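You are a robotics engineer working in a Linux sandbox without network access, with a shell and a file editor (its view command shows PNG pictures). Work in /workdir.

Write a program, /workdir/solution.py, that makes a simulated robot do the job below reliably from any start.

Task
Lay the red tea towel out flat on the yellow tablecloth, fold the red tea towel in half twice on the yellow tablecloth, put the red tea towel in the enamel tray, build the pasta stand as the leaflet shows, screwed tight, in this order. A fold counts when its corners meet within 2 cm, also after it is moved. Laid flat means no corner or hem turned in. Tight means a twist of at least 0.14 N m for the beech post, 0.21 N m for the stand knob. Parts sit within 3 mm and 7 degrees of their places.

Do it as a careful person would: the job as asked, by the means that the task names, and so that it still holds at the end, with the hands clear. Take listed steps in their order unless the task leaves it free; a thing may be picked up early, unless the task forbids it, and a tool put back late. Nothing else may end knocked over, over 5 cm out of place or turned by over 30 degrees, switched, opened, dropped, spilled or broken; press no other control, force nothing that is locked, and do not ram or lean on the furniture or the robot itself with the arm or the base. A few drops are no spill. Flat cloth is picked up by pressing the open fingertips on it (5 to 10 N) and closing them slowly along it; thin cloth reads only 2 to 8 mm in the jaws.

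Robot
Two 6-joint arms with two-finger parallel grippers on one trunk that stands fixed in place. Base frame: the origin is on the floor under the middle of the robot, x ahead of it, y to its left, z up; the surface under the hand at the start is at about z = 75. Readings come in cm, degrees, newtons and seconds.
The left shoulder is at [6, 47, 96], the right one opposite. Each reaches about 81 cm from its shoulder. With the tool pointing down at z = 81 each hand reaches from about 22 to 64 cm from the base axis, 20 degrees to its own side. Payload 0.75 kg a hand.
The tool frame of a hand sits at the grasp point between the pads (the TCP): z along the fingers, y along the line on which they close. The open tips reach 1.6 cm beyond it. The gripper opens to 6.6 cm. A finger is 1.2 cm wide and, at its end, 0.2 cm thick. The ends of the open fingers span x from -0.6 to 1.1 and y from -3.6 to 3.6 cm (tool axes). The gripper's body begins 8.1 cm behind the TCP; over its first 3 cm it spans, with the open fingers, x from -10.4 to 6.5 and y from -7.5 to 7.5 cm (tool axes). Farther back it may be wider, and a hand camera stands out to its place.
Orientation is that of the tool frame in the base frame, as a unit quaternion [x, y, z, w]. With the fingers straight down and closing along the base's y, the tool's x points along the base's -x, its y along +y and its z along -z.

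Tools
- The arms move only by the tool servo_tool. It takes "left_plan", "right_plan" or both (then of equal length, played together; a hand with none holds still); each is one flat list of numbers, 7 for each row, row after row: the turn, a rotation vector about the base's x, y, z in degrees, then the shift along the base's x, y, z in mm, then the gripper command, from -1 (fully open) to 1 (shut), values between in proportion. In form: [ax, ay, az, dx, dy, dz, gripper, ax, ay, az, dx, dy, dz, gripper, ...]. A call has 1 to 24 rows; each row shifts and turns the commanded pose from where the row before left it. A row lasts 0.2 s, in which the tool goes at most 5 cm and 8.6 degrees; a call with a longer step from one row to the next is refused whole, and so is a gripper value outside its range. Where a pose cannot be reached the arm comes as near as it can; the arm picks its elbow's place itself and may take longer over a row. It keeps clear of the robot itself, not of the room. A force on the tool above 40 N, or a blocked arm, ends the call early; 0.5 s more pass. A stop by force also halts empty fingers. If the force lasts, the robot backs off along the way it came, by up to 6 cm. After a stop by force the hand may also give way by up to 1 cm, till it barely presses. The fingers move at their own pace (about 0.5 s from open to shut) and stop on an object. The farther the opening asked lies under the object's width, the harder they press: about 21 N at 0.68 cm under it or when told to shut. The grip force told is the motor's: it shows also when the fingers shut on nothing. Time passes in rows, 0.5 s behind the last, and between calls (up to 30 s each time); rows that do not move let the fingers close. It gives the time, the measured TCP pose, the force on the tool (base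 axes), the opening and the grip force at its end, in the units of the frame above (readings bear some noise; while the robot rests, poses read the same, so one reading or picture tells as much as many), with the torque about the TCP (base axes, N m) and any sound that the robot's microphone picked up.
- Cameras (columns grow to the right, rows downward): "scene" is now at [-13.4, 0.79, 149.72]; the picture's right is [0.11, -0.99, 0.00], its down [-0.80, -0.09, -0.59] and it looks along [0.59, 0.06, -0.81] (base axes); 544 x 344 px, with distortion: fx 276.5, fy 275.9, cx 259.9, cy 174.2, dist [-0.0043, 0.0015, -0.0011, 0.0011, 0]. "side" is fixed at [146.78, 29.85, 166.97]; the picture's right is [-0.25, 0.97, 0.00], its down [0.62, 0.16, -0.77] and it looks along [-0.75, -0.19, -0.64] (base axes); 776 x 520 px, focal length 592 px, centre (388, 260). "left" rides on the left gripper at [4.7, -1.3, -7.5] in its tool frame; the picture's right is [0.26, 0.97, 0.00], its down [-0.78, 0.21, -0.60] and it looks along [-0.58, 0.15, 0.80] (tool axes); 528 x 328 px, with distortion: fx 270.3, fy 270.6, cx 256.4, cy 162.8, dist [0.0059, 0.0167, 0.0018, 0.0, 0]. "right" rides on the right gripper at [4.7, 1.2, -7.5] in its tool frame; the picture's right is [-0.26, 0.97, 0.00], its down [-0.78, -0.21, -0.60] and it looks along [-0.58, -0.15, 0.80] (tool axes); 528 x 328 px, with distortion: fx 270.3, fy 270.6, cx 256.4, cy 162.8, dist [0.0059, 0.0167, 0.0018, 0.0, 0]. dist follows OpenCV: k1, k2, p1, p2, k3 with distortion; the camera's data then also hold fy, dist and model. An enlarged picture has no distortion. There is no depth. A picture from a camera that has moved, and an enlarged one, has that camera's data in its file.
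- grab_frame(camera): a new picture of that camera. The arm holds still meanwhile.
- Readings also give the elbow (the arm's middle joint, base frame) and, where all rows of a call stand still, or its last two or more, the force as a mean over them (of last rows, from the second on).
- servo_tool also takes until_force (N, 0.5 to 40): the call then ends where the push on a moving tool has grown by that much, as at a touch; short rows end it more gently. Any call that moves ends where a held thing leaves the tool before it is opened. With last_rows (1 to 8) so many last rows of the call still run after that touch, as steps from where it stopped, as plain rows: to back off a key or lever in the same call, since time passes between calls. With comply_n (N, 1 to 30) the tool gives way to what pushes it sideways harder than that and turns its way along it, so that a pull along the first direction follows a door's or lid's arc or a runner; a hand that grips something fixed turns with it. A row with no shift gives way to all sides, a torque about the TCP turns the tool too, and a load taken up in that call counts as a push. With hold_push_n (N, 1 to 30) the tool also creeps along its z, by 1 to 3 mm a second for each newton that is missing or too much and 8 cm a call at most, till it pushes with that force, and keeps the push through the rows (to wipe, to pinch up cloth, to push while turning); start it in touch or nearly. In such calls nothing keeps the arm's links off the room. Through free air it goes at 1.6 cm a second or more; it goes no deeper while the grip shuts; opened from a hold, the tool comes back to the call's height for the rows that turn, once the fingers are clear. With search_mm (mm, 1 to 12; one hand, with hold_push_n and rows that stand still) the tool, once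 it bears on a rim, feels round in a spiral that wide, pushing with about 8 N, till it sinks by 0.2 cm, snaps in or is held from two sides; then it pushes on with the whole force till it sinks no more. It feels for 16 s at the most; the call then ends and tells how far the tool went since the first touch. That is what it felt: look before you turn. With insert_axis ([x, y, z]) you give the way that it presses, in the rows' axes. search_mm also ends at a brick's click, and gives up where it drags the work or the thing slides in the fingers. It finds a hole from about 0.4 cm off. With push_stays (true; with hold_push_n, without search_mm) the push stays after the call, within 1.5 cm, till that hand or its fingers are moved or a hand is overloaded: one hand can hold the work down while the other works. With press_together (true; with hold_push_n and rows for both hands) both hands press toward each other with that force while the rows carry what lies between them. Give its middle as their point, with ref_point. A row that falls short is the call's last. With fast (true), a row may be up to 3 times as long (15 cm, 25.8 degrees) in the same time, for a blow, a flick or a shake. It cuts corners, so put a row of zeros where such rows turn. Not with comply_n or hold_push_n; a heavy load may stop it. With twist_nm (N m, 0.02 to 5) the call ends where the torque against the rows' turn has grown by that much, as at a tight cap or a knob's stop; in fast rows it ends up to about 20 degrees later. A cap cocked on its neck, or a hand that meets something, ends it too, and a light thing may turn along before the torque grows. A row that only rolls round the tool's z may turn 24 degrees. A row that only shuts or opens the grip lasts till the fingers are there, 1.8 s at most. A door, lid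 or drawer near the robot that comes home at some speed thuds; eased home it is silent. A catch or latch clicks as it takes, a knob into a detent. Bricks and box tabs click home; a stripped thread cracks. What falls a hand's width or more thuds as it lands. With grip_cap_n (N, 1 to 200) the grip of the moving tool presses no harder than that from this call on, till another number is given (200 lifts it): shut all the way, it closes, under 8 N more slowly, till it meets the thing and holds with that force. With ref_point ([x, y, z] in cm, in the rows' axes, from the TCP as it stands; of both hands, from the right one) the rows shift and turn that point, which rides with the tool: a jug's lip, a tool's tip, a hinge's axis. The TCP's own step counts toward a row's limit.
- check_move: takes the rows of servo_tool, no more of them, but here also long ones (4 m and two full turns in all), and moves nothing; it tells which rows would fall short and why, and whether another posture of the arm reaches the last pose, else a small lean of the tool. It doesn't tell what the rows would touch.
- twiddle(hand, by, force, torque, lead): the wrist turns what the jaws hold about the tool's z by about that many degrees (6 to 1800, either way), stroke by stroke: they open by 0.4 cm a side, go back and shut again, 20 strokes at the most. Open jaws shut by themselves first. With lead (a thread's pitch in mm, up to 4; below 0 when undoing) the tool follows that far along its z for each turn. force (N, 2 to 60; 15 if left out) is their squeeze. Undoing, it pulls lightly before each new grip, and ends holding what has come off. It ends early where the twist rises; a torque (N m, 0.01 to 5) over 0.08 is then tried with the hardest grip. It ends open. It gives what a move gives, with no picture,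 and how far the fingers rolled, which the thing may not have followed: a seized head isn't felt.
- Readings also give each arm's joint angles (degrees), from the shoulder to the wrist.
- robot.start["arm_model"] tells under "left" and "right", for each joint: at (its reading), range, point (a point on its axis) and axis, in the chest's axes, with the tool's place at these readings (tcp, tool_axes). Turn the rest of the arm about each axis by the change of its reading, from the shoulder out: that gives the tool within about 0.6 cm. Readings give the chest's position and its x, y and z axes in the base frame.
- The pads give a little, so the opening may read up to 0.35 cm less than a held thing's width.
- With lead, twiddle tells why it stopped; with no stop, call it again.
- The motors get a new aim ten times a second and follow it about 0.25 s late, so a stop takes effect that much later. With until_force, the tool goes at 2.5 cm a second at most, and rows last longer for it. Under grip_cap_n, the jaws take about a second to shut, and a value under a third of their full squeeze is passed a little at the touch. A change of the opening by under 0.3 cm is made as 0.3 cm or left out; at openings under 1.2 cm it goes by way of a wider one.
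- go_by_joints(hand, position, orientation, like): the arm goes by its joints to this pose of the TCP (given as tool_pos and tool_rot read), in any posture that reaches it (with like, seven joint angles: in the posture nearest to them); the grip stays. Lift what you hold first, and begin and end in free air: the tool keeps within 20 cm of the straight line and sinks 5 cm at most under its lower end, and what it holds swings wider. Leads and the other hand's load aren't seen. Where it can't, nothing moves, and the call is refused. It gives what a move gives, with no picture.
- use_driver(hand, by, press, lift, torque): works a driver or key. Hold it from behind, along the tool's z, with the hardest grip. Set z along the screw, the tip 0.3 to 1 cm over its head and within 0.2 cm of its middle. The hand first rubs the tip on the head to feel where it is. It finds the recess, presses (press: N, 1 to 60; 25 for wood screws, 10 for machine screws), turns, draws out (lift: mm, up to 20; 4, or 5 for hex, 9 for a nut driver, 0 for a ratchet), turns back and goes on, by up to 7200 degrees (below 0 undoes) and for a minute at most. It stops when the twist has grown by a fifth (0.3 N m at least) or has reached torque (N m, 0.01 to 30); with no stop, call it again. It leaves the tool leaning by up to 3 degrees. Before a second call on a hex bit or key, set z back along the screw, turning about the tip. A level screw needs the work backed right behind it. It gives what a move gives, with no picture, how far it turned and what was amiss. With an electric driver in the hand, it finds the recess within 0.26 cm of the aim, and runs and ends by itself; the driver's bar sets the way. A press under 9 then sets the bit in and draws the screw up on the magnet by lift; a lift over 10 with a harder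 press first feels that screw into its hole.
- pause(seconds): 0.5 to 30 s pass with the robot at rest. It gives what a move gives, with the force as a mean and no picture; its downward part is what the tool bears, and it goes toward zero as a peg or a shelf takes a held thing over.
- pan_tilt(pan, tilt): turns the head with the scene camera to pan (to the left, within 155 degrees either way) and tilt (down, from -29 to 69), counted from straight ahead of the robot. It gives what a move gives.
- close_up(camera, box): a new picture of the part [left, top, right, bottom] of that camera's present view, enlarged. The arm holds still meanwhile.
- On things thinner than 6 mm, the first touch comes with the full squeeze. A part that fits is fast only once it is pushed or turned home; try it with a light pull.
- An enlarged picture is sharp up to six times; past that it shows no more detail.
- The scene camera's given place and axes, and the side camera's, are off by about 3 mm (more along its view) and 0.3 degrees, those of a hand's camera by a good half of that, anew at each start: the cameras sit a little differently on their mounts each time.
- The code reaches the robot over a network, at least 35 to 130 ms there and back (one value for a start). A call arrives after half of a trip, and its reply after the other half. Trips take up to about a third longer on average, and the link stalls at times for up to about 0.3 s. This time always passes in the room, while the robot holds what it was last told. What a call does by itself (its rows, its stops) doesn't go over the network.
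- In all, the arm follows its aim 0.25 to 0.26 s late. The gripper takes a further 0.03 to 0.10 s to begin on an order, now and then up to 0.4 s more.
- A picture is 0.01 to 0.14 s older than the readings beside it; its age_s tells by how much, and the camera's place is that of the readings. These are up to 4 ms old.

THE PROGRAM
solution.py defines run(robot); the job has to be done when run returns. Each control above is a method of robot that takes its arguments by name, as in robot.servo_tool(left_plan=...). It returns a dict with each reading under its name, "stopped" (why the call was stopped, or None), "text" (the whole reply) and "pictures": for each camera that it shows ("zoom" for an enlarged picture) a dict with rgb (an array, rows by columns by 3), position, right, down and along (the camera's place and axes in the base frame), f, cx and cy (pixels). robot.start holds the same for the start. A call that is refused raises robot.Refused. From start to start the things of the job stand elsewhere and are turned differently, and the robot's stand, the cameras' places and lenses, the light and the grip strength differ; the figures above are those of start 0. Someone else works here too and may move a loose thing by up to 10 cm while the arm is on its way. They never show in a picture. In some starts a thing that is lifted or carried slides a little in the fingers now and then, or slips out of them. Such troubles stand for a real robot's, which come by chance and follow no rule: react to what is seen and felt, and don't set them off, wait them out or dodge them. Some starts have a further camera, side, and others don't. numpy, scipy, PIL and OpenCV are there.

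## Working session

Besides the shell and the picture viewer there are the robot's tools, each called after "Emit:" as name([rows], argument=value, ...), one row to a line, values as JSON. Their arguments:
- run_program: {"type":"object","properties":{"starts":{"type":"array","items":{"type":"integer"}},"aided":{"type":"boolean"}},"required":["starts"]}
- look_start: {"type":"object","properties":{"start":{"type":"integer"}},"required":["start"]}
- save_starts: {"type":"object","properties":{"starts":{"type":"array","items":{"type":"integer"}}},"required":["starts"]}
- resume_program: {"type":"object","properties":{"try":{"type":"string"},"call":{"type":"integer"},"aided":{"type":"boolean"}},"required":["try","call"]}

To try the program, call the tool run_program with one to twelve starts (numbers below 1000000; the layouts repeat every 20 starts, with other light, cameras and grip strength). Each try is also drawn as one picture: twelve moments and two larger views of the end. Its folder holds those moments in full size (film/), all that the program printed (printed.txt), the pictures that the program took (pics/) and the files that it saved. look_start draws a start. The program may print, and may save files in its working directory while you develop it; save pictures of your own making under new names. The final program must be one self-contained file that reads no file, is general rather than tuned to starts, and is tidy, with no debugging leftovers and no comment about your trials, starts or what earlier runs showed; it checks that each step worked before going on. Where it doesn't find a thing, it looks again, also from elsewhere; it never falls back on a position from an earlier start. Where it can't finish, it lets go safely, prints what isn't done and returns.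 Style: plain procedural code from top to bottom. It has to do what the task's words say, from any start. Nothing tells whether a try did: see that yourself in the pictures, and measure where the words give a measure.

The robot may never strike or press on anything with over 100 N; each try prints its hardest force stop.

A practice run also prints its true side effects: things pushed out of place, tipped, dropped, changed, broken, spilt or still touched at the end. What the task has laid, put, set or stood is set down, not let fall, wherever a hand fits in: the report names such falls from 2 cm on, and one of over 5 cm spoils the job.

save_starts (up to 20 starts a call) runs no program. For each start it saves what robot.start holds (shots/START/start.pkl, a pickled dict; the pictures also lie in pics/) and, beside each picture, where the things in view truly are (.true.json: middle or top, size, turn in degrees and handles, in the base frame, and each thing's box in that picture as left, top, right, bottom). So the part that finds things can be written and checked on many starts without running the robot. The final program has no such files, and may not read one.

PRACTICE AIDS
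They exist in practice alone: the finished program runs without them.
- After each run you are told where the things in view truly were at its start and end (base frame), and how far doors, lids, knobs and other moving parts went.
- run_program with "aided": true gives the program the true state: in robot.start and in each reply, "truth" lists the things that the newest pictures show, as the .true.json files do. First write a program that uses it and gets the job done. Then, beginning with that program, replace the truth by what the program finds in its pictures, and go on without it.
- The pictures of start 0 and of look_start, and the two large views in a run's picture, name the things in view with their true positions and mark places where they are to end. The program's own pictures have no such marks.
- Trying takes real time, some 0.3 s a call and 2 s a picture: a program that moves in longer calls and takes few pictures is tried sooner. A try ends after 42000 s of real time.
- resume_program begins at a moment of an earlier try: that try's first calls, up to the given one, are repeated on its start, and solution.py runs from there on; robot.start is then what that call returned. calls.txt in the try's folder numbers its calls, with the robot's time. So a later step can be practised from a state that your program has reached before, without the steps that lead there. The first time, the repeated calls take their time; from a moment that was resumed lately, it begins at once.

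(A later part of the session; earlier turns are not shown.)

```bash
cd /workdir && cat src/towel.py | head -420
```

```text
# ---------------------------------------------------------------- handling the towel

FINGERTIP = vec(0.35, 0, TIP)
INSET = 1.6  # how far from its ends an edge is held
DRAG = 15.0  # the pull on dragged cloth, as the length of cloth that weighs as much
SPARE = {1: 1.25, 2: -0.4}  # the slack left in the upper half of a fold of one and of two layers
SQUEEZE = 8  # N; a harder grip snags the cloth


def fingertips(hand, point, height, yaw):
    """The tool pose with the fingertips at that height over point, closing across yaw; the fingers lean only as far as the reach asks."""
    point = at_height(point, TABLE + height)
    out = bearing(point - shoulder(hand))
    toward = out + wrap(yaw - out, 180) * (height < 1)
    least = 3 * max(height - 38, 0) - 3 * max(21 - apart(point, shoulder(hand)), 0) * (1 < height < 15)
    for lean in range(int(least), 84, 2):
        R = rot(lean * heading(toward - 90)) @ tool(yaw)
        if norm(point - R @ (FINGERTIP + 20 * UP) - shoulder(hand)) < REACH - np.clip(2.2 - height / 8, 1, 2):
            break
    return point - R @ FINGERTIP, R


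def tips(hand):
    p, R = pose(hand)
    return p + R @ FINGERTIP


def yaw_of(hand):
    return bearing(pose(hand)[1][:, 1]) - 90


def on_table(x, y):
    """A place on the tablecloth, counted from the table's edge and from the board with the stand's parts."""
    return vec(S["edge"] + x, S["board"] + y, TABLE)


def hover(goals, opening):
    """Brings the fingertips to just above the towel, {hand: the pose 0.7 cm over it}, and makes sure that it still lies as last seen."""
    goals = {hand: (p - 0.7 * at_height(R[:, 2], 0), R) for hand, (p, R) in goals.items()}
    travel({hand: (p + 4 * UP, R) for hand, (p, R) in goals.items()}, TABLE + 8, opening=opening)
    need(not vacated(S["towel"]), "the towel has been moved")
    reach(goals, 0.5, 2.0)


def bear(plans, push, **options):
    """Plays rows, {hand: rows}, while the fingertips keep up a push on the cloth."""
    stopped = call("servo_tool", **{hand + "_plan": rows for hand, rows in plans.items()}, hold_push_n=push, insert_axis=[0, 0, -1], **options)["stopped"]
    hs('bear')
    for hand in plans:
        pushed(hand, -UP)
    return not stopped


def press(slopes, push):
    """Presses the open fingertips on the cloth, and turns each hand till its closing line has its slope, {hand: degrees}."""
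    for k in range(4):
        lines = {hand: pose(hand)[1][:, 1] for hand in slopes}
        turns = {hand: turn_onto(y, unit(at_height(y, 0)) + np.radians(slopes[hand]) * UP) for hand, y in lines.items()}
        if k and all(norm(rotvec(turns[hand])) < 0.4 and S["force"][hand][2] > 0.7 * push for hand in slopes):
            break
        bear({hand: row((ORIGIN, LEVEL), (ORIGIN, turn), S["grip"][hand]) + still([S["grip"][hand]] * (2 if k else 4))
              for hand, turn in turns.items()}, push, push_stays=True)


def close_along(drifts, push, gentle):
    """Shuts the pressed fingers slowly, those of the gentle hands with less force; each hand goes along by its drift for each cm that they shut."""
    for _ in range(3):
        start = max(S["opening"][hand] for hand in drifts)
        openings = [start, *np.arange(start - 0.55, 1.2, -0.55), 0]
        plans = {hand: [row((ORIGIN, LEVEL), ((a - max(b, 0.6)) * drift, LEVEL), max(b, 1.25 * (hand in gentle))) for a, b in zip(openings, openings[1:])]
                 for hand, drift in drifts.items()}
        if bear({hand: sum(rows, []) + [0.0] * 6 + rows[-1][6:] for hand, rows in plans.items()}, push):
            break
    if gentle:
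        bear({hand: still([0] * 3) for hand in gentle}, 1.5, grip_cap_n=SQUEEZE)
    S["grip"].update(dict.fromkeys(drifts, 0))


def unjam(hands):
    """Cloth that stands crosswise keeps the jaws from gripping; it falls in line when they open a little and shut again."""
    for _ in range(2):
        jammed = [hand for hand in hands if S["opening"][hand] > 0.45 + angle(pose(hand)[1][:, 2], -UP) / 120]
        if jammed:
            bear({hand: still([2.2, 0]) for hand in jammed}, 5)


def gather(edges, layers=1, gentle=(), bite=5.4):
    """Takes the cloth by its edge, {hand: (point, the way inward)}: one finger pins it that far in, and the other sweeps the edge up to that."""
    goals, slopes, gap = {}, {}, min(OPEN - bite, 0.9)
    for hand, (point, inward) in edges.items():
        yaw = bearing(inward) + (90 if angle(inward, heading(bearing(point - shoulder(hand)) - 60)) < 130 else -90)
        goals[hand] = fingertips(hand, point + (bite - gap) / 2 * inward, 0.7, yaw)
        slopes[hand] = max(0.8 * layers - 0.3, 0) * np.sign(goals[hand][1][:, 1] @ inward)
    hover(goals, bite + gap)
    press(slopes, 7)
    close_along({hand: inward / 2 for hand, (_, inward) in edges.items()}, 7, gentle)
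    need(min(S["opening"][hand] for hand in edges) > 0.15, "a hand did not get hold of the towel")


def stroke(path, turn=0.0):
    """The left hand presses its shut fingertips on the towel and slides it along the path, turning with it."""
    yaws = bearing(path[0] - shoulder("left")) + turn * np.linspace(-0.5, 0.5, len(path))
    hover({"left": fingertips("left", path[0], 0.7, yaws[0])}, 0)
    bear({"left": still([0] * 5)}, 4, push_stays=True)
    for point, yaw in [*zip(path[1:], yaws[1:]), (path[-1], yaws[-1])]:
        if apart(point, tips("left")) > 0.7:
            p, R = fingertips("left", point, 0.7, yaw)
            move("left", p + (tips("left")[2] - TABLE - 0.7) * UP, R, 0.9, rest=0, hold_push_n=4, insert_axis=[0, 0, -1], push_stays=True)
            pushed("left", -UP)
            hs('stroked')
    rise(["left"], TABLE + 5, rest=0)


def let_go(*hands, width=5.0):
    S["grip"].update(dict.fromkeys(hands, width))
    call("servo_tool", **{hand + "_plan": still([width]) for hand in hands}, grip_cap_n=200)


def aside(*hands):
    """Takes hands just out of the scene camera's view of the towel."""
    spots = dict(left=(vec(25, 13, -3), tool(25)), right=(vec(20, 35, -3), tool(70)))
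    goals = {hand: (shoulder(hand) + p, R) for hand, (p, R) in spots.items() if hand in hands and norm(shoulder(hand) + p - pose(hand)[0]) > 3}
    if goals:
        travel(goals, TABLE + 9, 4.7)


def let_down():
    """Sets down on the table what the hands may still hold of the towel, and takes them aside."""
    heights = {hand: tips(hand)[2] - TABLE for hand in HANDS if S["grip"][hand] == 0 and S["opening"][hand] > 0.08}
    if max(heights.values(), default=0) > 4.5:
        aside(*(hand for hand in HANDS if hand not in heights))
        by = (on_table(8, 11) - tips(max(heights))) * (max(heights.values()) > 12)
        carry({hand: [fingertips(hand, tips(hand) + by, h, yaw_of(hand)) for h in (height, 3)] for hand, height in heights.items()}, 3)
    if heights:
        let_go(*heights)
    aside(*HANDS)


def see_table():
    return look("scene", box_corners((20, 68), (4, 62), (TABLE,)))


def vacated(outline):
    """Whether bare tablecloth now shows within the outline of a thing."""
    bare = table_map(see_table(), outline[0, 2])["bare"]
    within = cv2.erode(filled(cells(outline), bare).astype(np.uint8), disc(0.6))
    log('vacated', within[bare].sum() * CELL ** 2)
    return within[bare].sum() * CELL ** 2 > 12


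def towel_in(pic):
    """The towel's outline and middle, its corners counter-clockwise from the near right one, and the most that is missing of their tips."""
    shown = table_map(pic)["towel"].astype(np.uint8)
    outline = S["towel"] = places(largest(shown))
    need(len(outline) > 100, "the towel is not to be seen")
    corners = places(four_corners(cells(outline)))
    corners, cut = sharp_corners(outline, np.roll(corners, -np.argmin(corners[:, 0] + corners[:, 1]), 0))
    middle = places(cv2.minMaxLoc(cv2.distanceTransform(shown, cv2.DIST_L2, 3))[3][::-1])
    tw('seen', corners)
    return dict(pic=pic, outline=outline, middle=middle, corners=corners, cut=cut)


def see_towel():
    let_down()
    return towel_in(see_table())


def see_tray():
    let_down()
    tray = tray_in(see_table())
    if not tray:
        park()
        tray = tray_in(look("scene", box_corners((20, 75), (25, 76), (TABLE,))))
    log('tray', tray)
    need(tray, "the tray is not to be seen")
    return tray


def area_in(outline):
    return cv2.contourArea(outline[:, :2].astype(np.float32))


def same_place(tray, other, within):
    return apart(tray[0], other[0]) < within and abs(wrap(tray[1] - other[1], 180)) < 5 * within


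def move_tray(goal):
    """Slides the tray by its outer wall to the goal, and notes where it first stood."""
    tray = see_tray()
    if not same_place(tray, goal, 2):
        (p0, R0), (p1, R1) = ((at_height(c + heading(yaw + 90) * TRAY[1] / 2, TABLE + RIM + 0.2), tool(yaw)) for c, yaw in (tray, goal))
        travel({"left": (p0 + 4 * UP, R0)}, TABLE + 10, opening=4)
        need(not vacated(rectangle(tray[0] + RIM * UP, tray[1], TRAY)), "the tray has been moved")
        reach({"left": (p0, R0)}, step=1.5)
        S.setdefault("home", tray)
        grip("left", 0)
        reach({"left": (p1 + 0.2 * UP, R1)}, step=1.2)
        let_go("left", width=4)
        need(same_place(see_tray(), goal, 2), "the tray did not come along")


def both(steps, step=2.5, exact=False, **options):
    """Both hands carry the towel; each step gives the places of the right and the left fingertips."""
    paths = {hand: [fingertips(hand, pair[k], pair[k][2] - TABLE, bearing(pair[1] - pair[0]) + S["twist"][hand]) for pair in steps]
             for k, hand in enumerate(("right", "left"))}
    need(carry(paths, step, **options), "the towel slipped from a hand")
    for _ in range(2 * exact):
        hs('  exact?')
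        paths = {hand: path[-1:] for hand, path in paths.items() if norm(pose(hand)[0] - path[-1][0]) > 0.4}
        need(not paths or carry(paths, 1.0), "the towel slipped from a hand")


def both_tips():
    return np.array([tips("right"), tips("left")])


def raised(pair, x, height):
    """Two places on the table, moved ahead by x and lifted to height; either may differ between the two."""
    return np.c_[pair[:, 0] + x, pair[:, 1], np.zeros(2) + TABLE + height]


def take_edge(towel, bite, layers=1, rolled=False):
    """Both hands gather the near edge at its ends, the left of which may be rolled in, and lift it."""
    corners = towel["corners"]
    v = unit(corners[3] - corners[0])
    u = np.cross(v, UP)
    ahead, beside = (towel["outline"] - corners[0]) @ u, (towel["outline"] - corners[0]) @ v
    right = corners[0] + (INSET + beside[(abs(ahead - bite) < 1) & (beside < 4)].max(initial=0)) * v
    gather(dict(right=(right, u), left=(corners[3] - (INSET + 0.6 * rolled) * v, u)), layers, HANDS[:rolled], bite)
    unjam(HANDS[rolled:])
    hs('pinched')
    S["twist"] = {hand: wrap(yaw_of(hand) - bearing(tips("left") - tips("right"))) for hand in HANDS}
    held, back = both_tips(), min(both_tips()[:, 0].min() - S["edge"] - 0.5, 7)
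    both([raised(held, -0.5, 1.5)], 1.2, rest=0)
    both([raised(held, -back / 2, 4.5), raised(held, -back, 6)], 1.2, True)


def level_pair(x, y, span):
    return np.array([on_table(x, y), on_table(x, y + span)])


def spread(most):
    """Moves the left hand away from the right one till that feels the pull of the edge between them; returns the span at which it is just taut."""
    way, slack, pull = unit(at_height(tips("left") - tips("right"), 0)), S["force"]["right"], 0
    while apart(tips("left"), tips("right")) < most and pull < 2:
        need(not shift("left", 1.0 * way)["stopped"] and min(S["opening"].values()) > 0.08, "the towel slipped from a hand")
        pull = max((S["force"]["right"] - slack) @ way, 0)
        hs('spread')
    return apart(tips("left"), tips("right")) - pull / 8 + 0.1


# ---------------------------------------------------------------- laying flat and folding

FLING = ((10, 0.8, 37.5), (20, 1.6, 37.5), (25, 2, 37.2), (25, 2, 34.5), (22, 2, 27), (18, 2, 20), (13, 2, 14), (9, 2, 9), (5, 1.5, 5.5), (1.5, 1.5, 4), (-2, 1.5, 3.8))
TURN = ((27.4, 28), (33.5, 25.3), (37.3, 21), (37.5, 16))


def is_flat(towel):
    short = np.tile(TOWEL, 2) - sides_of(towel["corners"])
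    log('flat?', short, towel["cut"], area_in(towel["outline"]) / np.prod(TOWEL))
    return towel["cut"] < 0.9 and short.max() < 1.6 and area_in(towel["outline"]) > 0.94 * np.prod(TOWEL)


def lies_along(towel):
    """Whether the towel lies at about its full length, with a short edge toward the robot."""
    corners = towel["corners"]
    return (sides_of(corners) > (29.5, 0, 25, 11)).all() and abs(bearing(corners[1] - corners[0])) < 45


def tip_of(towel, way):
    """The point of the towel that lies farthest that way, and the way inward from it."""
    outline = towel["outline"]
    tip = outline[np.argmax(outline @ way)]
    return tip, unit(outline[abs(np.linalg.norm(outline - tip, axis=1) - 5) < 1].mean(0) - tip)


def draw_out(by):
    """Lifts the towel by what the left hand holds and lays it down trailing, that far off its usual place; returns the tip that hung lowest."""
    held, yaw, start = tips("left"), yaw_of("left"), on_table(-1.5, 8) + by
    up = [(held, 3, yaw), (0.7 * held + 0.3 * start, 25, yaw), (0.2 * held + 0.8 * start, 46, 90), (start, 46, 90)]
    for way in (up, [(start + run * heading(8), 46 - 0.9 * run, 100) for run in (23, 47)]):
        need(carry({"left": [fingertips("left", *at) for at in way]}, rest=4), "the towel slipped from the hand")
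    hs('rope')
    return tip_of(towel_in(see_table()), heading(190))


def take_diagonal(towel):
    """Gets two opposite corners out of a heap: what hangs lowest is a corner, and what hangs lowest from a corner is the opposite one."""
    way, by, goal = heading(np.random.uniform(-60, 20)), ORIGIN, on_table(4, 2)
    gather(dict(left=(towel["middle"] - 2.4 * way, way)), 0, HANDS, 5.7)
    for k in range(7):
        tip, inward = draw_out(by)
        if k == 0 or apart(tip, tips("left")) < 36 + 4 * (S["opening"]["left"] > 0.33):
            gather(dict(left=tip_of(see_towel(), heading(190 + 35 * (-1) ** k))), 1, HANDS)
            by = ORIGIN
        elif apart(tip, goal) > 3:
            by = by + goal - tip
        else:
            return gather(dict(right=(tip, heading(np.clip(bearing(inward), -10, 12)))), 1, HANDS)
    raise Failed("no corner of the towel came free")


def take_corners(towel):
    """Lays the towel down from its diagonal, which shows its other corners, and takes the one next to the right hand's."""
    take_diagonal(towel)
    hs('pinched')
    S["twist"] = dict.fromkeys(HANDS, 0)
    ways = dict(right=((tips("right"), 4), (on_table(6, 4), 26), (on_table(4.5, 2.5), 31)), left=((on_table(41, 14), 8), (on_table(36, 20), 26), (on_table(24, 34), 31)))
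    need(carry({hand: [fingertips(hand, *at, 95) for at in way] for hand, way in ways.items()}), "the towel slipped from a hand")
    both([raised(level_pair(4.5, 2.5, 39), 0, 31)], rest=5)
    sv('diag')
    both([raised(level_pair(4.5, 2.5, span), x, height) for span, x, height in ((39, 0, 25), (39, 9, 14), (33, 17, 6))])
    let_go("left")
    aside("left")
    gather(dict(left=tip_of(towel_in(see_table()), heading(215))), 1, HANDS)
    hs('pinched')
    need(carry({"left": [fingertips("left", tips("left") + vec(4, 3, 0), 8, 100)]}), "the towel slipped from the hand")


def fling_out():
    """Hangs the towel by the edge that the hands hold and swings it out onto the tablecloth, so that this edge falls over the table's."""
    pair = level_pair(3.7, 3, min(apart(*both_tips()), 20))
    both([raised(pair, 8, 14), raised(pair, 8, 28), raised(pair, 0, 37.5)], 3.5)
    pair[1] = pair[0] + vec(-1, spread(TOWEL[1] - 3.2), 0)
    both([raised(pair, 0, 37.5)], 1.5)
    call("pause", seconds=1.0)
    hs('hang'); tw('hang', None, 0)
    both([raised(pair + vec(0, y, 0), x, height) for x, y, height in FLING], 14.5, fast=True)
    let_go(*HANDS)
    attempt(draw_up, TOWEL[0])


def draw_on(corners, by):
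    """Draws the towel away from the robot by the middle of its far edge."""
    start = corners[1:3].mean(0) - 1.5 * np.cross(unit(corners[2] - corners[1]), UP)
    stroke([start, start + np.clip(by, 2, 12) * heading(0)])


def draw_up(length):
    """Draws the towel's near edge up over the table's edge, which turns out hems and corners."""
    corners = see_towel()["corners"]
    draw_on(corners, S["edge"] + 2.5 + length * unit(corners[2] - corners[1])[1] - corners[1:3, 0].min())


def inside_corner(corners, k):
    return corners[k] + 2 * (unit(corners[k - 1] - corners[k]) + unit(corners[k - 3] - corners[k]))


def bring_near():
    """Slides the towel till both hands can take its near edge, and returns what is seen of it then."""
    goal = on_table(3.2, 2.6)
    for _ in range(5):
        towel = see_towel()
        corners = towel["corners"]
        if corners[::3, 0].min() < goal[0] - 1.9:
            draw_on(corners, goal[0] + 1 - corners[::3, 0].min())
        elif apart(corners[0], shoulder("right")) > apart(goal, shoulder("right")) + 1.5 or corners[0, 1] < goal[1] - 1.6:
            stroke(inside_corner(corners, 0) + np.array([ORIGIN, goal - corners[0]]), -np.clip(bearing(corners[1] - corners[0]), -35, 35))
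        else:
            return towel
    raise Failed("the towel is not where both hands reach it")


def lay_flat():
    """Shakes the towel out by its near edge; if that is not free, or three such shakes have not helped, by two corners."""
    towel = see_towel()
    if not (lies_along(towel) and is_flat(towel)):
        S["shakes"] = (S.get("shakes", 0) + 1) % 4 * lies_along(towel)
        if S["shakes"]:
            take_edge(bring_near(), 5.4, rolled=True)
        else:
            take_corners(towel)
        fling_out()
        towel = see_towel()
        need(lies_along(towel) and is_flat(towel), "the towel does not lie flat")
    checkpoint('flat')
    return towel


def sag(height):
    """How much longer dragged cloth is than the level way to the hand that holds it at that height."""
    return np.sqrt(height ** 2 + 2 * DRAG * height) - DRAG * np.arccosh(1 + height / DRAG)


def trailing(length):
    """How much cloth trails from each hand, as far as its end is to be seen."""
    outline, held = places(largest(table_map(see_table())["towel"])), both_tips()
    v = unit(at_height(held[1] - held[0], 0))
    ahead, beside = (outline - held.mean(0)) @ np.cross(v, UP), (outline - held.mean(0)) @ v
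    hang = vec(*(ahead[abs(beside - side * apart(*held) / 3) < 1.5].max(initial=0) for side in (-1, 1))) + sag(held[:, 2] - TABLE)
    hs('taken'); tw('taken'); log('hang', hang)
    return np.where(abs(length - 4.3 - hang) < 3.5, hang, length - 4.3) - 0.4


def hang_up(towel, length, width, layers):
    """Hangs the towel by its near edge; returns the places on the table's edge for the two hands, and about how much cloth hangs from each."""
    take_edge(towel, 5.1 + 0.4 * layers, layers)
    hang = trailing(length)
    pair = level_pair(-0.5, 4.3, max(sides_of(towel["corners"])[3], width + 0.5 - 0.5 * layers) - 2 * INSET - 0.2 - 0.3 * layers)
    both([raised(pair, 6, 0.45 * hang), raised(pair, 6, 0.75 * hang), raised(pair, 3, hang + 3)], 3)
    hs('hang'); tw('hang', None, 0)
    return pair, hang


def overhang(pattern, guess):
    """Where the towel's sides cross the table's edge, and how much of each hangs over it, judged by the pattern."""
    pic, x = see_table(), S["edge"] - 0.5
    outline = places(largest(table_map(pic)["towel"]))
    beside = outline[abs(outline[:, 0] - x - 1.5) < 0.5, 1]
    need(len(beside) and np.ptp(beside) > 15, "the towel does not trail over the table's edge")
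    sides = np.array([(x, beside.min(), TABLE), (x, beside.max(), TABLE)])
    return sides, place_in(pattern, stripes(pic, sides + heading(0), heading(0), 5)[0], np.mean(guess) + 1) - 1


def lay_down(pair, hang, length, spare, pattern):
    """Lets the towel's end down beside the table and draws it out over that, till about as much hangs over as the hands hold of the other end.

    Returns where its sides lie, how much of each hangs over, and how much hangs from each hand.
```

```bash
cd /workdir && sed -n 420,520p src/towel.py; cat src/main.py src/t1.py src/x.py src/dev.py
```

```text
    Returns where its sides lie, how much of each hangs over, and how much hangs from each hand.
    """
    dip, seen = np.max(length - hang) + spare + 4.5, []
    both([raised(pair, -2.1, hang + 2.5), raised(pair, -2.1, hang - dip)], 1.5, True)
    height = np.clip(0.45 * (hang.mean() - dip) - 2.3, 3.5, 10)
    run = hang - dip + 2.5 - sag(height)
    both([raised(pair, share * run, np.maximum(np.sqrt(1 - share ** 2) * (hang - dip - 1), height)) for share in (0.25, 0.5, 0.75, 0.9, 1)], 1.5, True)
    while True:
        drawn = both_tips()[:, 0] - pair[:, 0] + sag(both_tips()[:, 2] - TABLE)
        sides, over = overhang(pattern, hang - drawn)
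        seen.append(over + drawn)
        hang = np.mean(seen[-2:], 0)
        pull = over - np.minimum(np.max(length - hang) - 0.2, length - hang + 1.7) - spare
        hs('drawn'); tw('drawn'); log('over', over, 'hang', seen[-1], 'sides', sides[:, 1])
        if len(seen) > 3 or pull.max() < 0.7 * (len(seen) > 1):
            need(over.min() > 0 and pull.max() < 2, "the towel trails askew")
            return sides, over, hang
        both([both_tips() + np.outer(np.clip(pull, 0, 5), heading(0))], 1.0, True)


def lay_over(sides, top, crease, spare):
    """Comes back over the lower half and lets the edge fall over the table's."""
    inset = max(INSET, (apart(*sides) - apart(*both_tips())) / 2)
    way = [(back * top, height * top) for back, height in ((-0.3, 0.75), (0.2, 0.75), (0.5, 0.56), (0.72, 0.36))] + [(top - 1.9, 2.6), (top - spare, 2.4)]
    both([raised(sides + np.outer((inset, -inset), heading(90)), np.maximum(crease - back, -2.1), height) for back, height in way], 1.5, True)
    hs('over'); see_table(); tw('over')
    let_go(*HANDS, width=3)
    rise(HANDS, TABLE + 10, rest=0)


def measures(towel, *size):
    """The towel, which has to have that length and width."""
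    log('sides', sides_of(towel["corners"]), towel["cut"], area_in(towel["outline"]) / np.prod(size)); errs('now')
    need(abs(sides_of(towel["corners"]) - np.tile(size, 2)).max() < 2.5, "the towel does not lie evenly")
    return towel


def fold(length, width, layers):
    """Folds the towel in half, with the crease at its far side."""
    towel = measures(bring_near(), length, width)
    pattern = pattern_of(towel)
    lengths = np.clip(vec(len(pattern[0]), len(pattern[4])) / 10, length, length + 2)
    sides, over, hang = lay_down(*hang_up(towel, length, width, layers), lengths, SPARE[layers], pattern)
    lay_over(sides, hang - lengths / 2, lengths / 2 - over, SPARE[layers])
    top_check(pattern, lengths, over)


def turn_round():
    """Drags the once folded towel round by the left end of its crease, till its right side faces the robot."""
    corners = measures(see_towel(), TOWEL[0] / 2, TOWEL[1])["corners"]
    stroke([inside_corner(corners, 2), *(on_table(*at) for at in TURN)], -60)


def draw_into_tray():
    """Takes the folded towel by the middle of its crease and draws it round in a bow and over the tray's rim."""
    corners = measures(see_towel(), TOWEL[1] / 2, TOWEL[0] / 2)["corners"]
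    (middle, yaw), out = see_tray(), np.cross(unit(corners[2] - corners[1]), UP)
    gather({"left": (corners[1:3].mean(0), -out)}, 4, bite=5.7)
    start, ahead, side = at_height(tips("left"), TABLE), heading(yaw + 90), heading(yaw)
    bend = max((middle - start) @ side, 6)
    bow = np.array([start, start + bend * out, start + bend * (out + ahead)])
    path = [(start + 1.5 * out, 2, out)]
    path += [(vec((1 - t) ** 2, 2 * t * (1 - t), t ** 2) @ bow, 6, (1 - t) * out + t * ahead) for t in (0.25, 0.5, 0.75, 1)]
    path += [(middle + by * ahead, height, ahead) for by, height in ((-15, 7), (-9, 7.5), (0, 6.5), (2.5, 3.5), (3.5, 2))]
    need(carry({"left": [fingertips("left", point, height, bearing(way) - 90) for point, height, way in path]}, 1.5), "the towel slipped from the hand")
    let_go("left", width=3.5)
    move("left", pose("left")[0] + 2.5 * ahead + UP, rest=0)
    rise(["left"], TABLE + 10, rest=0)
    middle, yaw = see_tray()
    outline = places(largest(table_map(see_table(), TABLE + 1)["towel"]))
    tw('in'); errs('in'); sz('in', middle, 13); log(abs((outline - middle) @ rot(yaw * UP)).max(0))
    need(len(outline) and (abs((outline - middle) @ rot(yaw * UP))[:, :2] < vec(*TRAY) / 2 + 1).all(), "the towel is not in the tray")


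def fold_and_stow():
    attempt(lay_flat, tries=8)
    attempt(fold, *TOWEL, 1)
    attempt(draw_up, TOWEL[0] / 2)
    checkpoint('fold1')
    attempt(turn_round)
    attempt(fold, TOWEL[1], TOWEL[0] / 2, 2)
    attempt(draw_up, TOWEL[1] / 2)
    checkpoint('fold2')
    attempt(draw_into_tray)


def tidy_towel():
    """Slides the tray aside to make room for the towel's steps, and back after them."""
    let_down()
    S["edge"], S["board"] = free_area(table_map(see_table(), TABLE))
    log('edge', S["edge"], S["board"])
    attempt(move_tray, (on_table(24, TOWEL[1] + 11 + TRAY[1] / 2), 0))
    try:
        attempt(fold_and_stow, tries=2)
    finally:
        if "home" in S:
            attempt(move_tray, S["home"])
    checkpoint('towel')


# ---------------------------------------------------------------- the job

def get_ready():
    """Finds the stand's parts, and learns from looking at them where each arm truly is."""
    mount_cameras(S["robot"].start)
    survey()
    for hand in HANDS:
        calibrate(hand, VIEWS[hand])
        log(hand, S['errors'][hand])
        park(hand)
    checkpoint('cal')


def give_up():
    """Sets down what the hands hold, and takes them clear."""
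    for hand in HANDS:
        try:
            if S["grip"][hand] < S["opening"][hand] - 0.08 and tips(hand)[2] > TABLE + 2:
                shift(hand, (TABLE + 2 - tips(hand)[2]) * UP, until_force=12)
            let_go(hand, width=OPEN)
            park(hand, height=min(pose(hand)[0][2] + 6, TABLE + 40))
        except (Failed, S["robot"].Refused) as problem:
            print(f"The {hand} hand stays where it is: {problem}.")


def run(robot):
    setup(robot)
    undone = ["laying the towel flat, folding it twice and putting it in the tray", "building the pasta stand"]
    try:
        get_ready()
        for step in (tidy_towel, build_stand):
            step()
            undone.pop(0)
        print("The folded towel is in the tray and the pasta stand is built.")
    except (Failed, robot.Refused) as problem:
        log('FAILED', problem); checkpoint('failed')
        give_up()
        print(f"Stopped, because {problem}. Not done: {'; '.join(undone)}.")

def build_stand(): pass
_attempt = attempt
def attempt(step, *a, tries=3):
    return _attempt(step, *a, tries=1 if step is fold_and_stow else 4 if step is lay_flat else tries)
OFF = vec(0.4, 0.25, 0)
def tc():
    t = truth('tea towel'); c = np.array(t['own_corners'])[[1, 2, 3, 0]] + OFF
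    return c
def tw(name, seen=None, side=False):
    if side: sv(name)
    try:
        t = truth('tea towel'); c = tc()
        log(name, *[' '.join(f'{v:.1f}' for v in p) + ' |' for p in c], 'open', t['lies_open'], 'top', t['top_z'], '' if seen is None else 'seen ' + ' '.join('-' if p is None else '(%.1f %.1f)' % tuple((p[0] if isinstance(p, tuple) else p)[:2]) for p in seen))
    except Exception as e: log(name, 'no truth', seen)
def errs(name, pairs=((0, 1), (3, 2), (0, 3), (1, 2), (0, 2), (1, 3))):
    t = tc(); log('   ERR', name, *[f"{a}{b}:{np.linalg.norm(t[a] - t[b]):.1f}({(t[a] - t[b])[0]:.1f},{(t[a] - t[b])[1]:.1f})" for a, b in pairs])
def sv(name):
    if not S.get('noside'):
        try: dump(f"pic_{S['calls']+1:04d}_{name}_s", call('close_up', camera='side', box=[330, 130, 690, 371])['pictures']['zoom']['rgb'])
        except Exception as e: log(e)
def hs(name=''):
    log('   ', name, *[f"{h} {tips(h).round(1)} t{np.degrees(pose(h)[1][2, 1]):.2f} o{S['opening'][h]} F{S['force'][h].round(1)}" for h in S.get('hs', HANDS)])
def fresh(robot):
    old = pickle.loads(zlib.decompress(base64.b64decode(STATE)))
    setup(robot); mount_cameras(robot.start)
    for k in ('errors', 'mount', 'parts'): S[k] = old[k]
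    follow(lines({'left': [(shoulder('left') + vec(27, 12, 3), tool(20))], 'right': [(shoulder('right') + vec(22, 33, 3), tool(50))]}, 4.5)); point_head(8, 50)
def again(robot, calls):
    # resume at any call: calibration from the stored state, readings from robot.start
    resume(robot); note(robot.start); S['calls'] = calls
    for h in HANDS:
        S['slack'][h] = np.zeros(6); S['grip'][h] = 0 if S['opening'][h] < 1.5 else S['opening'][h]
def tp(name):
    if name == 'rod':
        h = truth('hub'); rods = [o for o in S['truth'] if 'rod' in o['name'] and o['centre'][2] > 80]
        return h and log('   rods', *[f"{bearing(vec(*o['centre']) - h['centre']):.0f}:{ROD + FACE - apart(o['centre'], h['centre']):.2f}/{o['tilt']}" for o in rods])
    for o in S['truth']:
        if name in o['name']: log('   true', o['name'], np.array(o['centre']) + OFF, {k: v for k, v in o.items() if k not in ('name', 'centre', 'size', 'box')})
def sz(name, p, r=15):
    try:
        c = prepared(call('grab_frame', camera='side')['pictures']['side']) if 'side' not in S['lens'] else S['lens']['side']
        S['lens']['side'] = c; u = project(c, p); w = max(r * c['f'] / norm(p - c['eye']), 44)
        dump(f"pic_{S['calls']+1:04d}_{name}_s", call('close_up', camera='side', box=[int(u[0] - 1.49 * w), int(u[1] - w), int(u[0] + 1.49 * w), int(u[1] + w)])['pictures']['zoom']['rgb'])
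    except Exception as e: log(e)
def text(r): log('   |', ' '.join(l for l in r['text'].split('\n') if not any(k in l for k in ('_tool_', 'elbow', 'joint', 'chest', 'head pan', 'time_s', 'right_')))[:600])
def top_check(pattern, lengths, over):
    c = see_towel()['corners']; total = lengths - 2 * (c[1:3, 0] - S['edge'] + 0.5)
    sides, top = overhang([b[::-1] for b in pattern], total - 0.7 - over)
    log('TOP', top, 'bottom', over, 'total', total, 'sides', sides[:, 1])
def errs(name):
    t = tc(); d = {(a, b): t[a] - t[b] for a, b in ((0, 1), (3, 2), (0, 3), (1, 2), (0, 2), (1, 3))}
    d = {k: v for k, v in d.items() if norm(v) < 12}
    if d: log('   ERR', name, *[f"{a}{b}:{norm(v):.1f}({v[0]:.1f},{v[1]:.1f})" for (a, b), v in d.items()])


import pickle, base64, zlib, traceback, time
np.set_printoptions(precision=2, suppress=True, linewidth=200)
T0 = time.time()
def log(*a):
    with open('log.txt', 'a') as f:
        print(f"[{S.get('reply', {}).get('time_s', 0):.0f}#{S.get('calls', 0)} {time.time()-T0:.0f}]", *[round(x, 2) if isinstance(x, float) else x for x in a], file=f)
def lean_copy(x):
    if isinstance(x, dict):
        return {k: lean_copy(v) for k, v in x.items() if k not in ('robot', 'pictures', 'truth') and not isinstance(k, tuple) and not (k == 'rgb' and 'eye' in x)}
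    if isinstance(x, list): return [lean_copy(v) for v in x]
    return x
def checkpoint(name):
    pickle.dump(lean_copy(S), open(f'cp_{name}.pkl', 'wb')); log('checkpoint', name)
def dump(name, x):
    pickle.dump(x, open(name + '.pkl', 'wb'))
def call(name, **args):
    r = track(note(getattr(S["robot"], name)(**args)), args)
    S['calls'] = S.get('calls', 0) + 1
    if 'truth' in r: S['truth'] = r['truth']
    if r.get('stopped'): log('  stopped:', name, str(r['stopped'])[:150])
    return r
def truth(name=None):
    t = S['truth']; t = t['things'] if isinstance(t, dict) else t
    return t if name is None else next((o for o in t if name in o['name']), None)
def resume(robot):
    if not STATE: return False
    S.clear(); S.update(pickle.loads(zlib.decompress(base64.b64decode(STATE)))); S['robot'] = robot
    S.setdefault('held', {}); S.setdefault('built', []); S.setdefault('filled', []); S.setdefault('strays', set()); S.setdefault('aim', {h: forward(h, S['q'][h] + S['slack'][h])[1] for h in HANDS})
    return True
def keep(name, pic):
    dump(f"pic_{S['calls']:04d}_{name}", {k: v for k, v in pic.items() if not isinstance(k, tuple)})
    return pic
_look = look
def look(camera, *a, **k):
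    return keep(camera, _look(camera, *a, **k))
_follow = follow
def follow(ways, *a, **k):
    before = {h: (S['q'][h].copy(), S['slack'][h].copy()) for h in ways}
    r = _follow(ways, *a, **k)
    with open('moves.pkl', 'ab') as f:
        pickle.dump((S['calls'], before, {h: np.array(w) for h, w in ways.items()}, {h: (S['q'][h], S['slack'][h], S['force'][h], r[h + '_moment']) for h in ways}, k), f)
    return r
def text2(r):
    for l in r['text'].split('\n'):
        if any(k in l.lower() for k in ('sound', 'click', 'crack', 'thud', 'heard')): log('   |', l[:200])
def begin(robot, hands=HANDS):
    if resume(robot): return
    setup(robot); mount_cameras(robot.start); survey()
    log({k: v[0] for k, v in S['parts'].items()})
    for hand in hands:
        r = calibrate(hand, VIEWS[hand]); log(hand, len(r) // 6, S['errors'][hand], float(np.sqrt((r ** 2).mean())))
        park(hand)
    checkpoint('cal')
```

```bash
cd /workdir && cat src/cloth.py; cat tmp/d3.py
```

```text
# ---------------------------------------------------------------- seeing the towel

AREA, CELL = ((16, 80), (-2, 76)), 0.2
TOWEL = (37.7, 27.7)
TRAY, RIM = (24.6, 19.1), 2.9


def disc(radius):
    n = 2 * int(round(radius / CELL)) + 1
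    return cv2.getStructuringElement(cv2.MORPH_ELLIPSE, (n, n))


def cells(points):
    """Rows and columns in a map of the area."""
    return (np.asarray(points)[..., :2] - vec(AREA[0][0], AREA[1][0])) / CELL


def places(cells, z=TABLE):
    xy = np.asarray(cells) * CELL + vec(AREA[0][0], AREA[1][0])
    return np.concatenate([xy, np.full_like(xy[..., :1], z)], -1)


def largest(mask):
    """The outline of the largest patch of a map, as rows and columns."""
    outlines = cv2.findContours(mask.astype(np.uint8), cv2.RETR_EXTERNAL, cv2.CHAIN_APPROX_NONE)[0]
    return max(outlines, key=cv2.contourArea)[:, 0, ::-1] if outlines else np.zeros((0, 2), int)


def filled(outline, like):
    return cv2.fillPoly(np.zeros(like.shape[:2], np.uint8), [np.round(outline[:, ::-1]).astype(np.int32)], 1) > 0


def tints(rgb, shown):
    """How much redder, bluer and lighter than the tablecloth each place is."""
    r, g, b = np.log(cv2.GaussianBlur(rgb.astype(np.float32) + 6, (0, 0), 0.7)).transpose(2, 0, 1)
    yellow = shown & (r - g < 0.35) & (g - b > 0.2) & (r > 4.7)
    return [c - np.median(c[yellow if yellow.any() else shown]) for c in (r - g, b - g, r)]


def table_map(pic, z=TABLE + 0.2):
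    """Maps of where the picture shows the towel and the bare tablecloth."""
    rgb, _, shown = top_view(pic, z, CELL, AREA)
    redder, bluer, lighter = tints(rgb, shown)
    red = shown & (redder > 0.3) & (bluer > 0.12) & (lighter > -1.1)
    checks = largest(cv2.morphologyEx(red.astype(np.uint8), cv2.MORPH_CLOSE, disc(1.3)))
    towel = np.zeros_like(red)
    if len(checks) > 40:
        core = filled(checks, red)
        near = cv2.dilate(core.astype(np.uint8), disc(1.0)) > 0
        usual = np.median(bluer[core])
        pale = (bluer > 0.55 * usual) & (bluer < usual + 0.09) & (lighter > -0.33)
        towel = filled(largest(cv2.morphologyEx((core | near & pale).astype(np.uint8), cv2.MORPH_OPEN, disc(0.2))), red)
    bare = shown & (abs(redder) < 0.2) & (bluer < 0.13 + 0.25 * np.minimum(lighter, 0))
    return dict(towel=towel, bare=bare, shown=shown, rgb=rgb, tints=(redder, bluer, lighter))


def four_corners(outline):
    """The four points of an outline that span the most of it, counter-clockwise from above."""
    hull = outline[ConvexHull(outline).vertices].astype(float)
    gap = hull[None] - hull[:, None]
    side = gap[:, :, None, 0] * gap[:, None, :, 1] - gap[:, :, None, 1] * gap[:, None, :, 0]
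    a, c = np.unravel_index(np.argmax(side.max(2) - side.min(2)), side.shape[:2])
    return hull[[a, side[a, c].argmin(), c, side[a, c].argmax()]]


def corner_at(outline, guess, a, b):
    """The corner near guess whose edges leave it along a and b, and how much of its tip is missing; or None."""
    near = outline[np.linalg.norm(outline - guess, axis=1) < 10]
    if len(near) < 30:
        return None
    tip, sides = near[np.argmin(near @ (a + b))], []
    for along, inward in ((a, b), (b, a)):
        far, off = (outline - tip) @ along, (outline - tip) @ inward
        on = (far > 3) & (far < 8) & (abs(off) < 3)
        if on.sum() < 12:
            return None
        slope, first = np.polyfit(far[on], off[on], 1)
        sides.append((tip + first * inward, along + slope * inward))
    (p, u), (q, v) = sides
    corner = p + u * np.linalg.lstsq(np.c_[u, -v], q - p, rcond=None)[0][0]
    return corner, np.linalg.norm(near - corner, axis=1).min()


def sharp_corners(outline, corners):
    """The corners of a four-sided outline more exactly, and the most that is missing of their tips."""
    found = [corner_at(outline, corners[k], unit(corners[k - 1] - corners[k]), unit(corners[k - 3] - corners[k])) or (corners[k], 9.0) for k in range(4)]
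    return np.array([p if cut < 2 else corner for (p, cut), corner in zip(found, corners)]), max(cut for _, cut in found)


def sides_of(corners):
    return np.linalg.norm(np.roll(corners, -1, 0) - corners, axis=1)


def free_area(m):
    """Where the table begins along x, and where the board with the stand's parts ends along y."""
    _, bluer, lighter = m["tints"]
    seen = m["shown"] & ~(cv2.dilate(m["towel"].astype(np.uint8), disc(1.0)) > 0)
    found = []
    for axis, tint, box in ((0, lighter, ((17, 8), (30, 60))), (1, lighter / 3 - bluer, ((30, -1), (56, 20)))):
        (top, left), (bottom, right) = cells(box).astype(int)
        steps = np.ma.masked_array(cv2.Sobel(cv2.GaussianBlur(tint, (0, 0), 1.5), -1, axis, 1 - axis), ~seen)[top:bottom, left:right]
        found.append(box[0][axis] + CELL * np.argmax(steps.filled(0).mean(1 - axis)) + 0.3)
    return found


def rim_near(blue, outline):
    """How well the tray's rim fits the blue places round that outline, and the tray's middle and the way its length points."""
    box = cv2.boxPoints(cv2.minAreaRect(outline.astype(np.float32)))
    best = at_height(places(box.mean(0)), TABLE), wrap(bearing(max(box[1] - box[0], box[2] - box[1], key=norm)), 180)
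    for step in (0.5, 0.15):
        line = np.arange(-6, 7) * step
        tries = [(best[0] + vec(x, y, 0), best[1] + 2 * a) for x in line for y in line for a in line[::2]]
        scores = sample(cv2.GaussianBlur(blue, (0, 0), 0.8 * step / CELL), cells([border(*t, TRAY, 2) for t in tries])[..., ::-1]).mean(1)
        best = tries[np.argmax(scores)]
    return scores.max(), best


def tray_in(pic):
    """The middle of the tray, empty or with the towel in it, and the way its length points; or None."""
    m = table_map(pic, TABLE + RIM)
    redder, bluer, lighter = m["tints"]
    white = m["shown"] & (bluer > 0.2) & (redder < 0.02) & (lighter > -0.45) & ~m["towel"]
    found = [(0.04, None)]
    for dish in (white.astype(np.uint8), cv2.morphologyEx((white | m["towel"]).astype(np.uint8), cv2.MORPH_CLOSE, disc(1.5))):
        outline = largest(cv2.morphologyEx(dish, cv2.MORPH_OPEN, disc(1.5)))
        if len(outline) > 200 and (filled(outline, white) & white).sum() > 60 / CELL ** 2:
            blue = bluer - redder - np.median((bluer - redder)[filled(outline, white) & white])
            found.append(rim_near(np.clip(blue, 0, 0.2) * ~m["towel"], outline))
    log('rim', [round(float(f[0]), 3) for f in found])
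    return max(found, key=lambda f: f[0])[1]


def rectangle(middle, yaw, size):
    """Corners counter-clockwise from the near right one."""
    return middle + np.array([a * size[0] * heading(yaw) + b * size[1] * heading(yaw + 90) for a, b in ((-1, -1), (1, -1), (1, 1), (-1, 1))]) / 2


def border(middle, yaw, size, gap=0.0):
    """Points along the sides of a rectangle, but not within gap of its corners."""
    corners = rectangle(middle, yaw, size)
    ends = [(a + gap * unit(b - a), b - gap * unit(b - a)) for a, b in zip(corners, np.roll(corners, -1, 0))]
    return np.vstack([np.linspace(a, b, 14) for a, b in ends])


def stripes(pic, edge, way, length):
    """How pale and how blue five bands are, at each mm of that length from the line between two points on."""
    start = at_height(edge[0], TABLE + 0.2) + np.outer(np.linspace(0.04, 0.96, 100), edge[1] - edge[0])
    grid = start + np.arange(0, length, 0.1)[:, None, None] * way
    r, g, b = np.log(sample(pic["rgb"].astype(np.float32) + 6, project(pic, grid))).reshape(len(grid), 5, -1, 3).mean(2).T
    return g - r, b - g


def pattern_of(towel):
    """The towel's pattern in five bands, each from its far edge to its near one."""
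    c = towel["corners"]
    way = unit(c[0] + c[3] - c[1] - c[2])
    pattern = []
    for pale, blue in zip(*stripes(towel["pic"], c[1:3] - 3 * way, way, sides_of(c)[::2].max() + 6)):
        off = np.r_[np.flatnonzero(blue < (blue[:8].mean() + np.median(blue)) / 2), 0, len(blue)]
        pattern.append(pale[off[off < 80].max() + 1:off[off > len(blue) - 80].min()].copy())
    log('pattern', [len(band) for band in pattern])
    return pattern


def place_in(pattern, piece, guess):
    """Where, near guess, a piece of the pattern begins at the right and at the left side."""
    found = {}
    for band, beside in ((2, None), (1, 2), (0, 1), (3, 2), (4, 3)):
        match = cv2.matchTemplate(pattern[band].copy(), piece[band].copy(), cv2.TM_CCOEFF_NORMED).ravel()
        found[band] = 0.1 * np.argmax(match - 0.1 * (0.1 * np.arange(len(match)) - found.get(beside, guess)) ** 2)
    log('bands', vec(*[found[k] for k in range(5)]), 'guess', guess)
    return vec(found[0], found[4])
exec(open('/workdir/tmp/dry.py').read())
VERB=int(sys.argv[1]) if len(sys.argv)>1 else 0
H=(34,20,42,32,31,40,25,30); ROPE=(42,19,55,15,68,26,55,28); ROPE2=(26,14.5,45,14,68,26,45,28); TRI=(27,24,44,14,44,47,27,40); CR=(26,15,62,16,60,37,27,34); OV=(22,14,54,14,54,42,22,42); FL=(25.5,14.5,63,14.5,63,42.2,25.5,42.2)
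seq=[H,ROPE,ROPE,ROPE2,TRI,OV,CR,CR,CR,OV,FL,FL,(22,14,35,14,35,42,22,42),(25,14,44,14,44,42,25,42),(25,14,44,14,44,42,25,42),
     (25.5,15,53,15,53,34,25.5,34),(22,13,31,13,31,32,22,32),(24.5,13,38.5,13,38.5,32,24.5,32)]; n=[0]
def pts(a): return np.c_[np.reshape(a,(-1,2)),np.full(len(a)//2,75.)]
def see_(pic):
    c=pts(seq[min(n[0],len(seq)-1)]); n[0]+=1; print('see',sys._getframe(2).f_code.co_name,c[:,:2].ravel()); return dict(pic=None,outline=np.vstack([np.linspace(a,b,80) for a,b in zip(c,np.roll(c,-1,0))]),corners=c,cut=0.2,middle=c.mean(0))
def close_(d,p,*a):
    for h in d:
        pp,RR=ns['pose'](h); ns['move'](h,pp+5.7*d[h]-0.6*ns['UP'],RR); S['opening'][h]=.3; S['grip'][h]=0
no=lambda *a,**k:0
Z=np.zeros((320,390),bool); S['towel']=pts((1,2,3,4,5,9)); tray=[(np.array([40,48.,75]),10)]
_mt=ns['move_tray']; _lg=ns['let_go']
def lg(*h,**k):
    f=sys._getframe(1)
    if f.f_code.co_name=='move_tray': tray[0]=f.f_locals['goal']
    _lg(*h,**k)
T=Z.copy(); T[140:160,290:320]=1
ns.update(tw=no,towel_in=see_,errs=no,press=no,bear=no,close_along=close_,see_table=no,free_area=lambda m:(22.3,11.6),table_map=lambda p,z=0:dict(towel=T if z else Z,bare=Z),tray_in=lambda p:tray[0],let_go=lg,
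  spread=lambda m:m-2.6,stripes=no,place_in=lambda p,q,g:np.array([g,g]),trailing=lambda l:np.array([l-3.2]*2),get_ready=lambda:ns['park'](),build_stand=no)
ns['setup']=no
ns['run'](R)
for hs_ in (['left'],['right'],['left','right']):
  for hh in (35,8):
    ns['travel']({h:ns['fingertips'](h,np.array([25,14+25*(h=='left'),75.]),hh,90) for h in hs_})
    for h in hs_: S['grip'][h]=0; S['opening'][h]=.3
    ns['let_down'](); print('let down',hs_)
```

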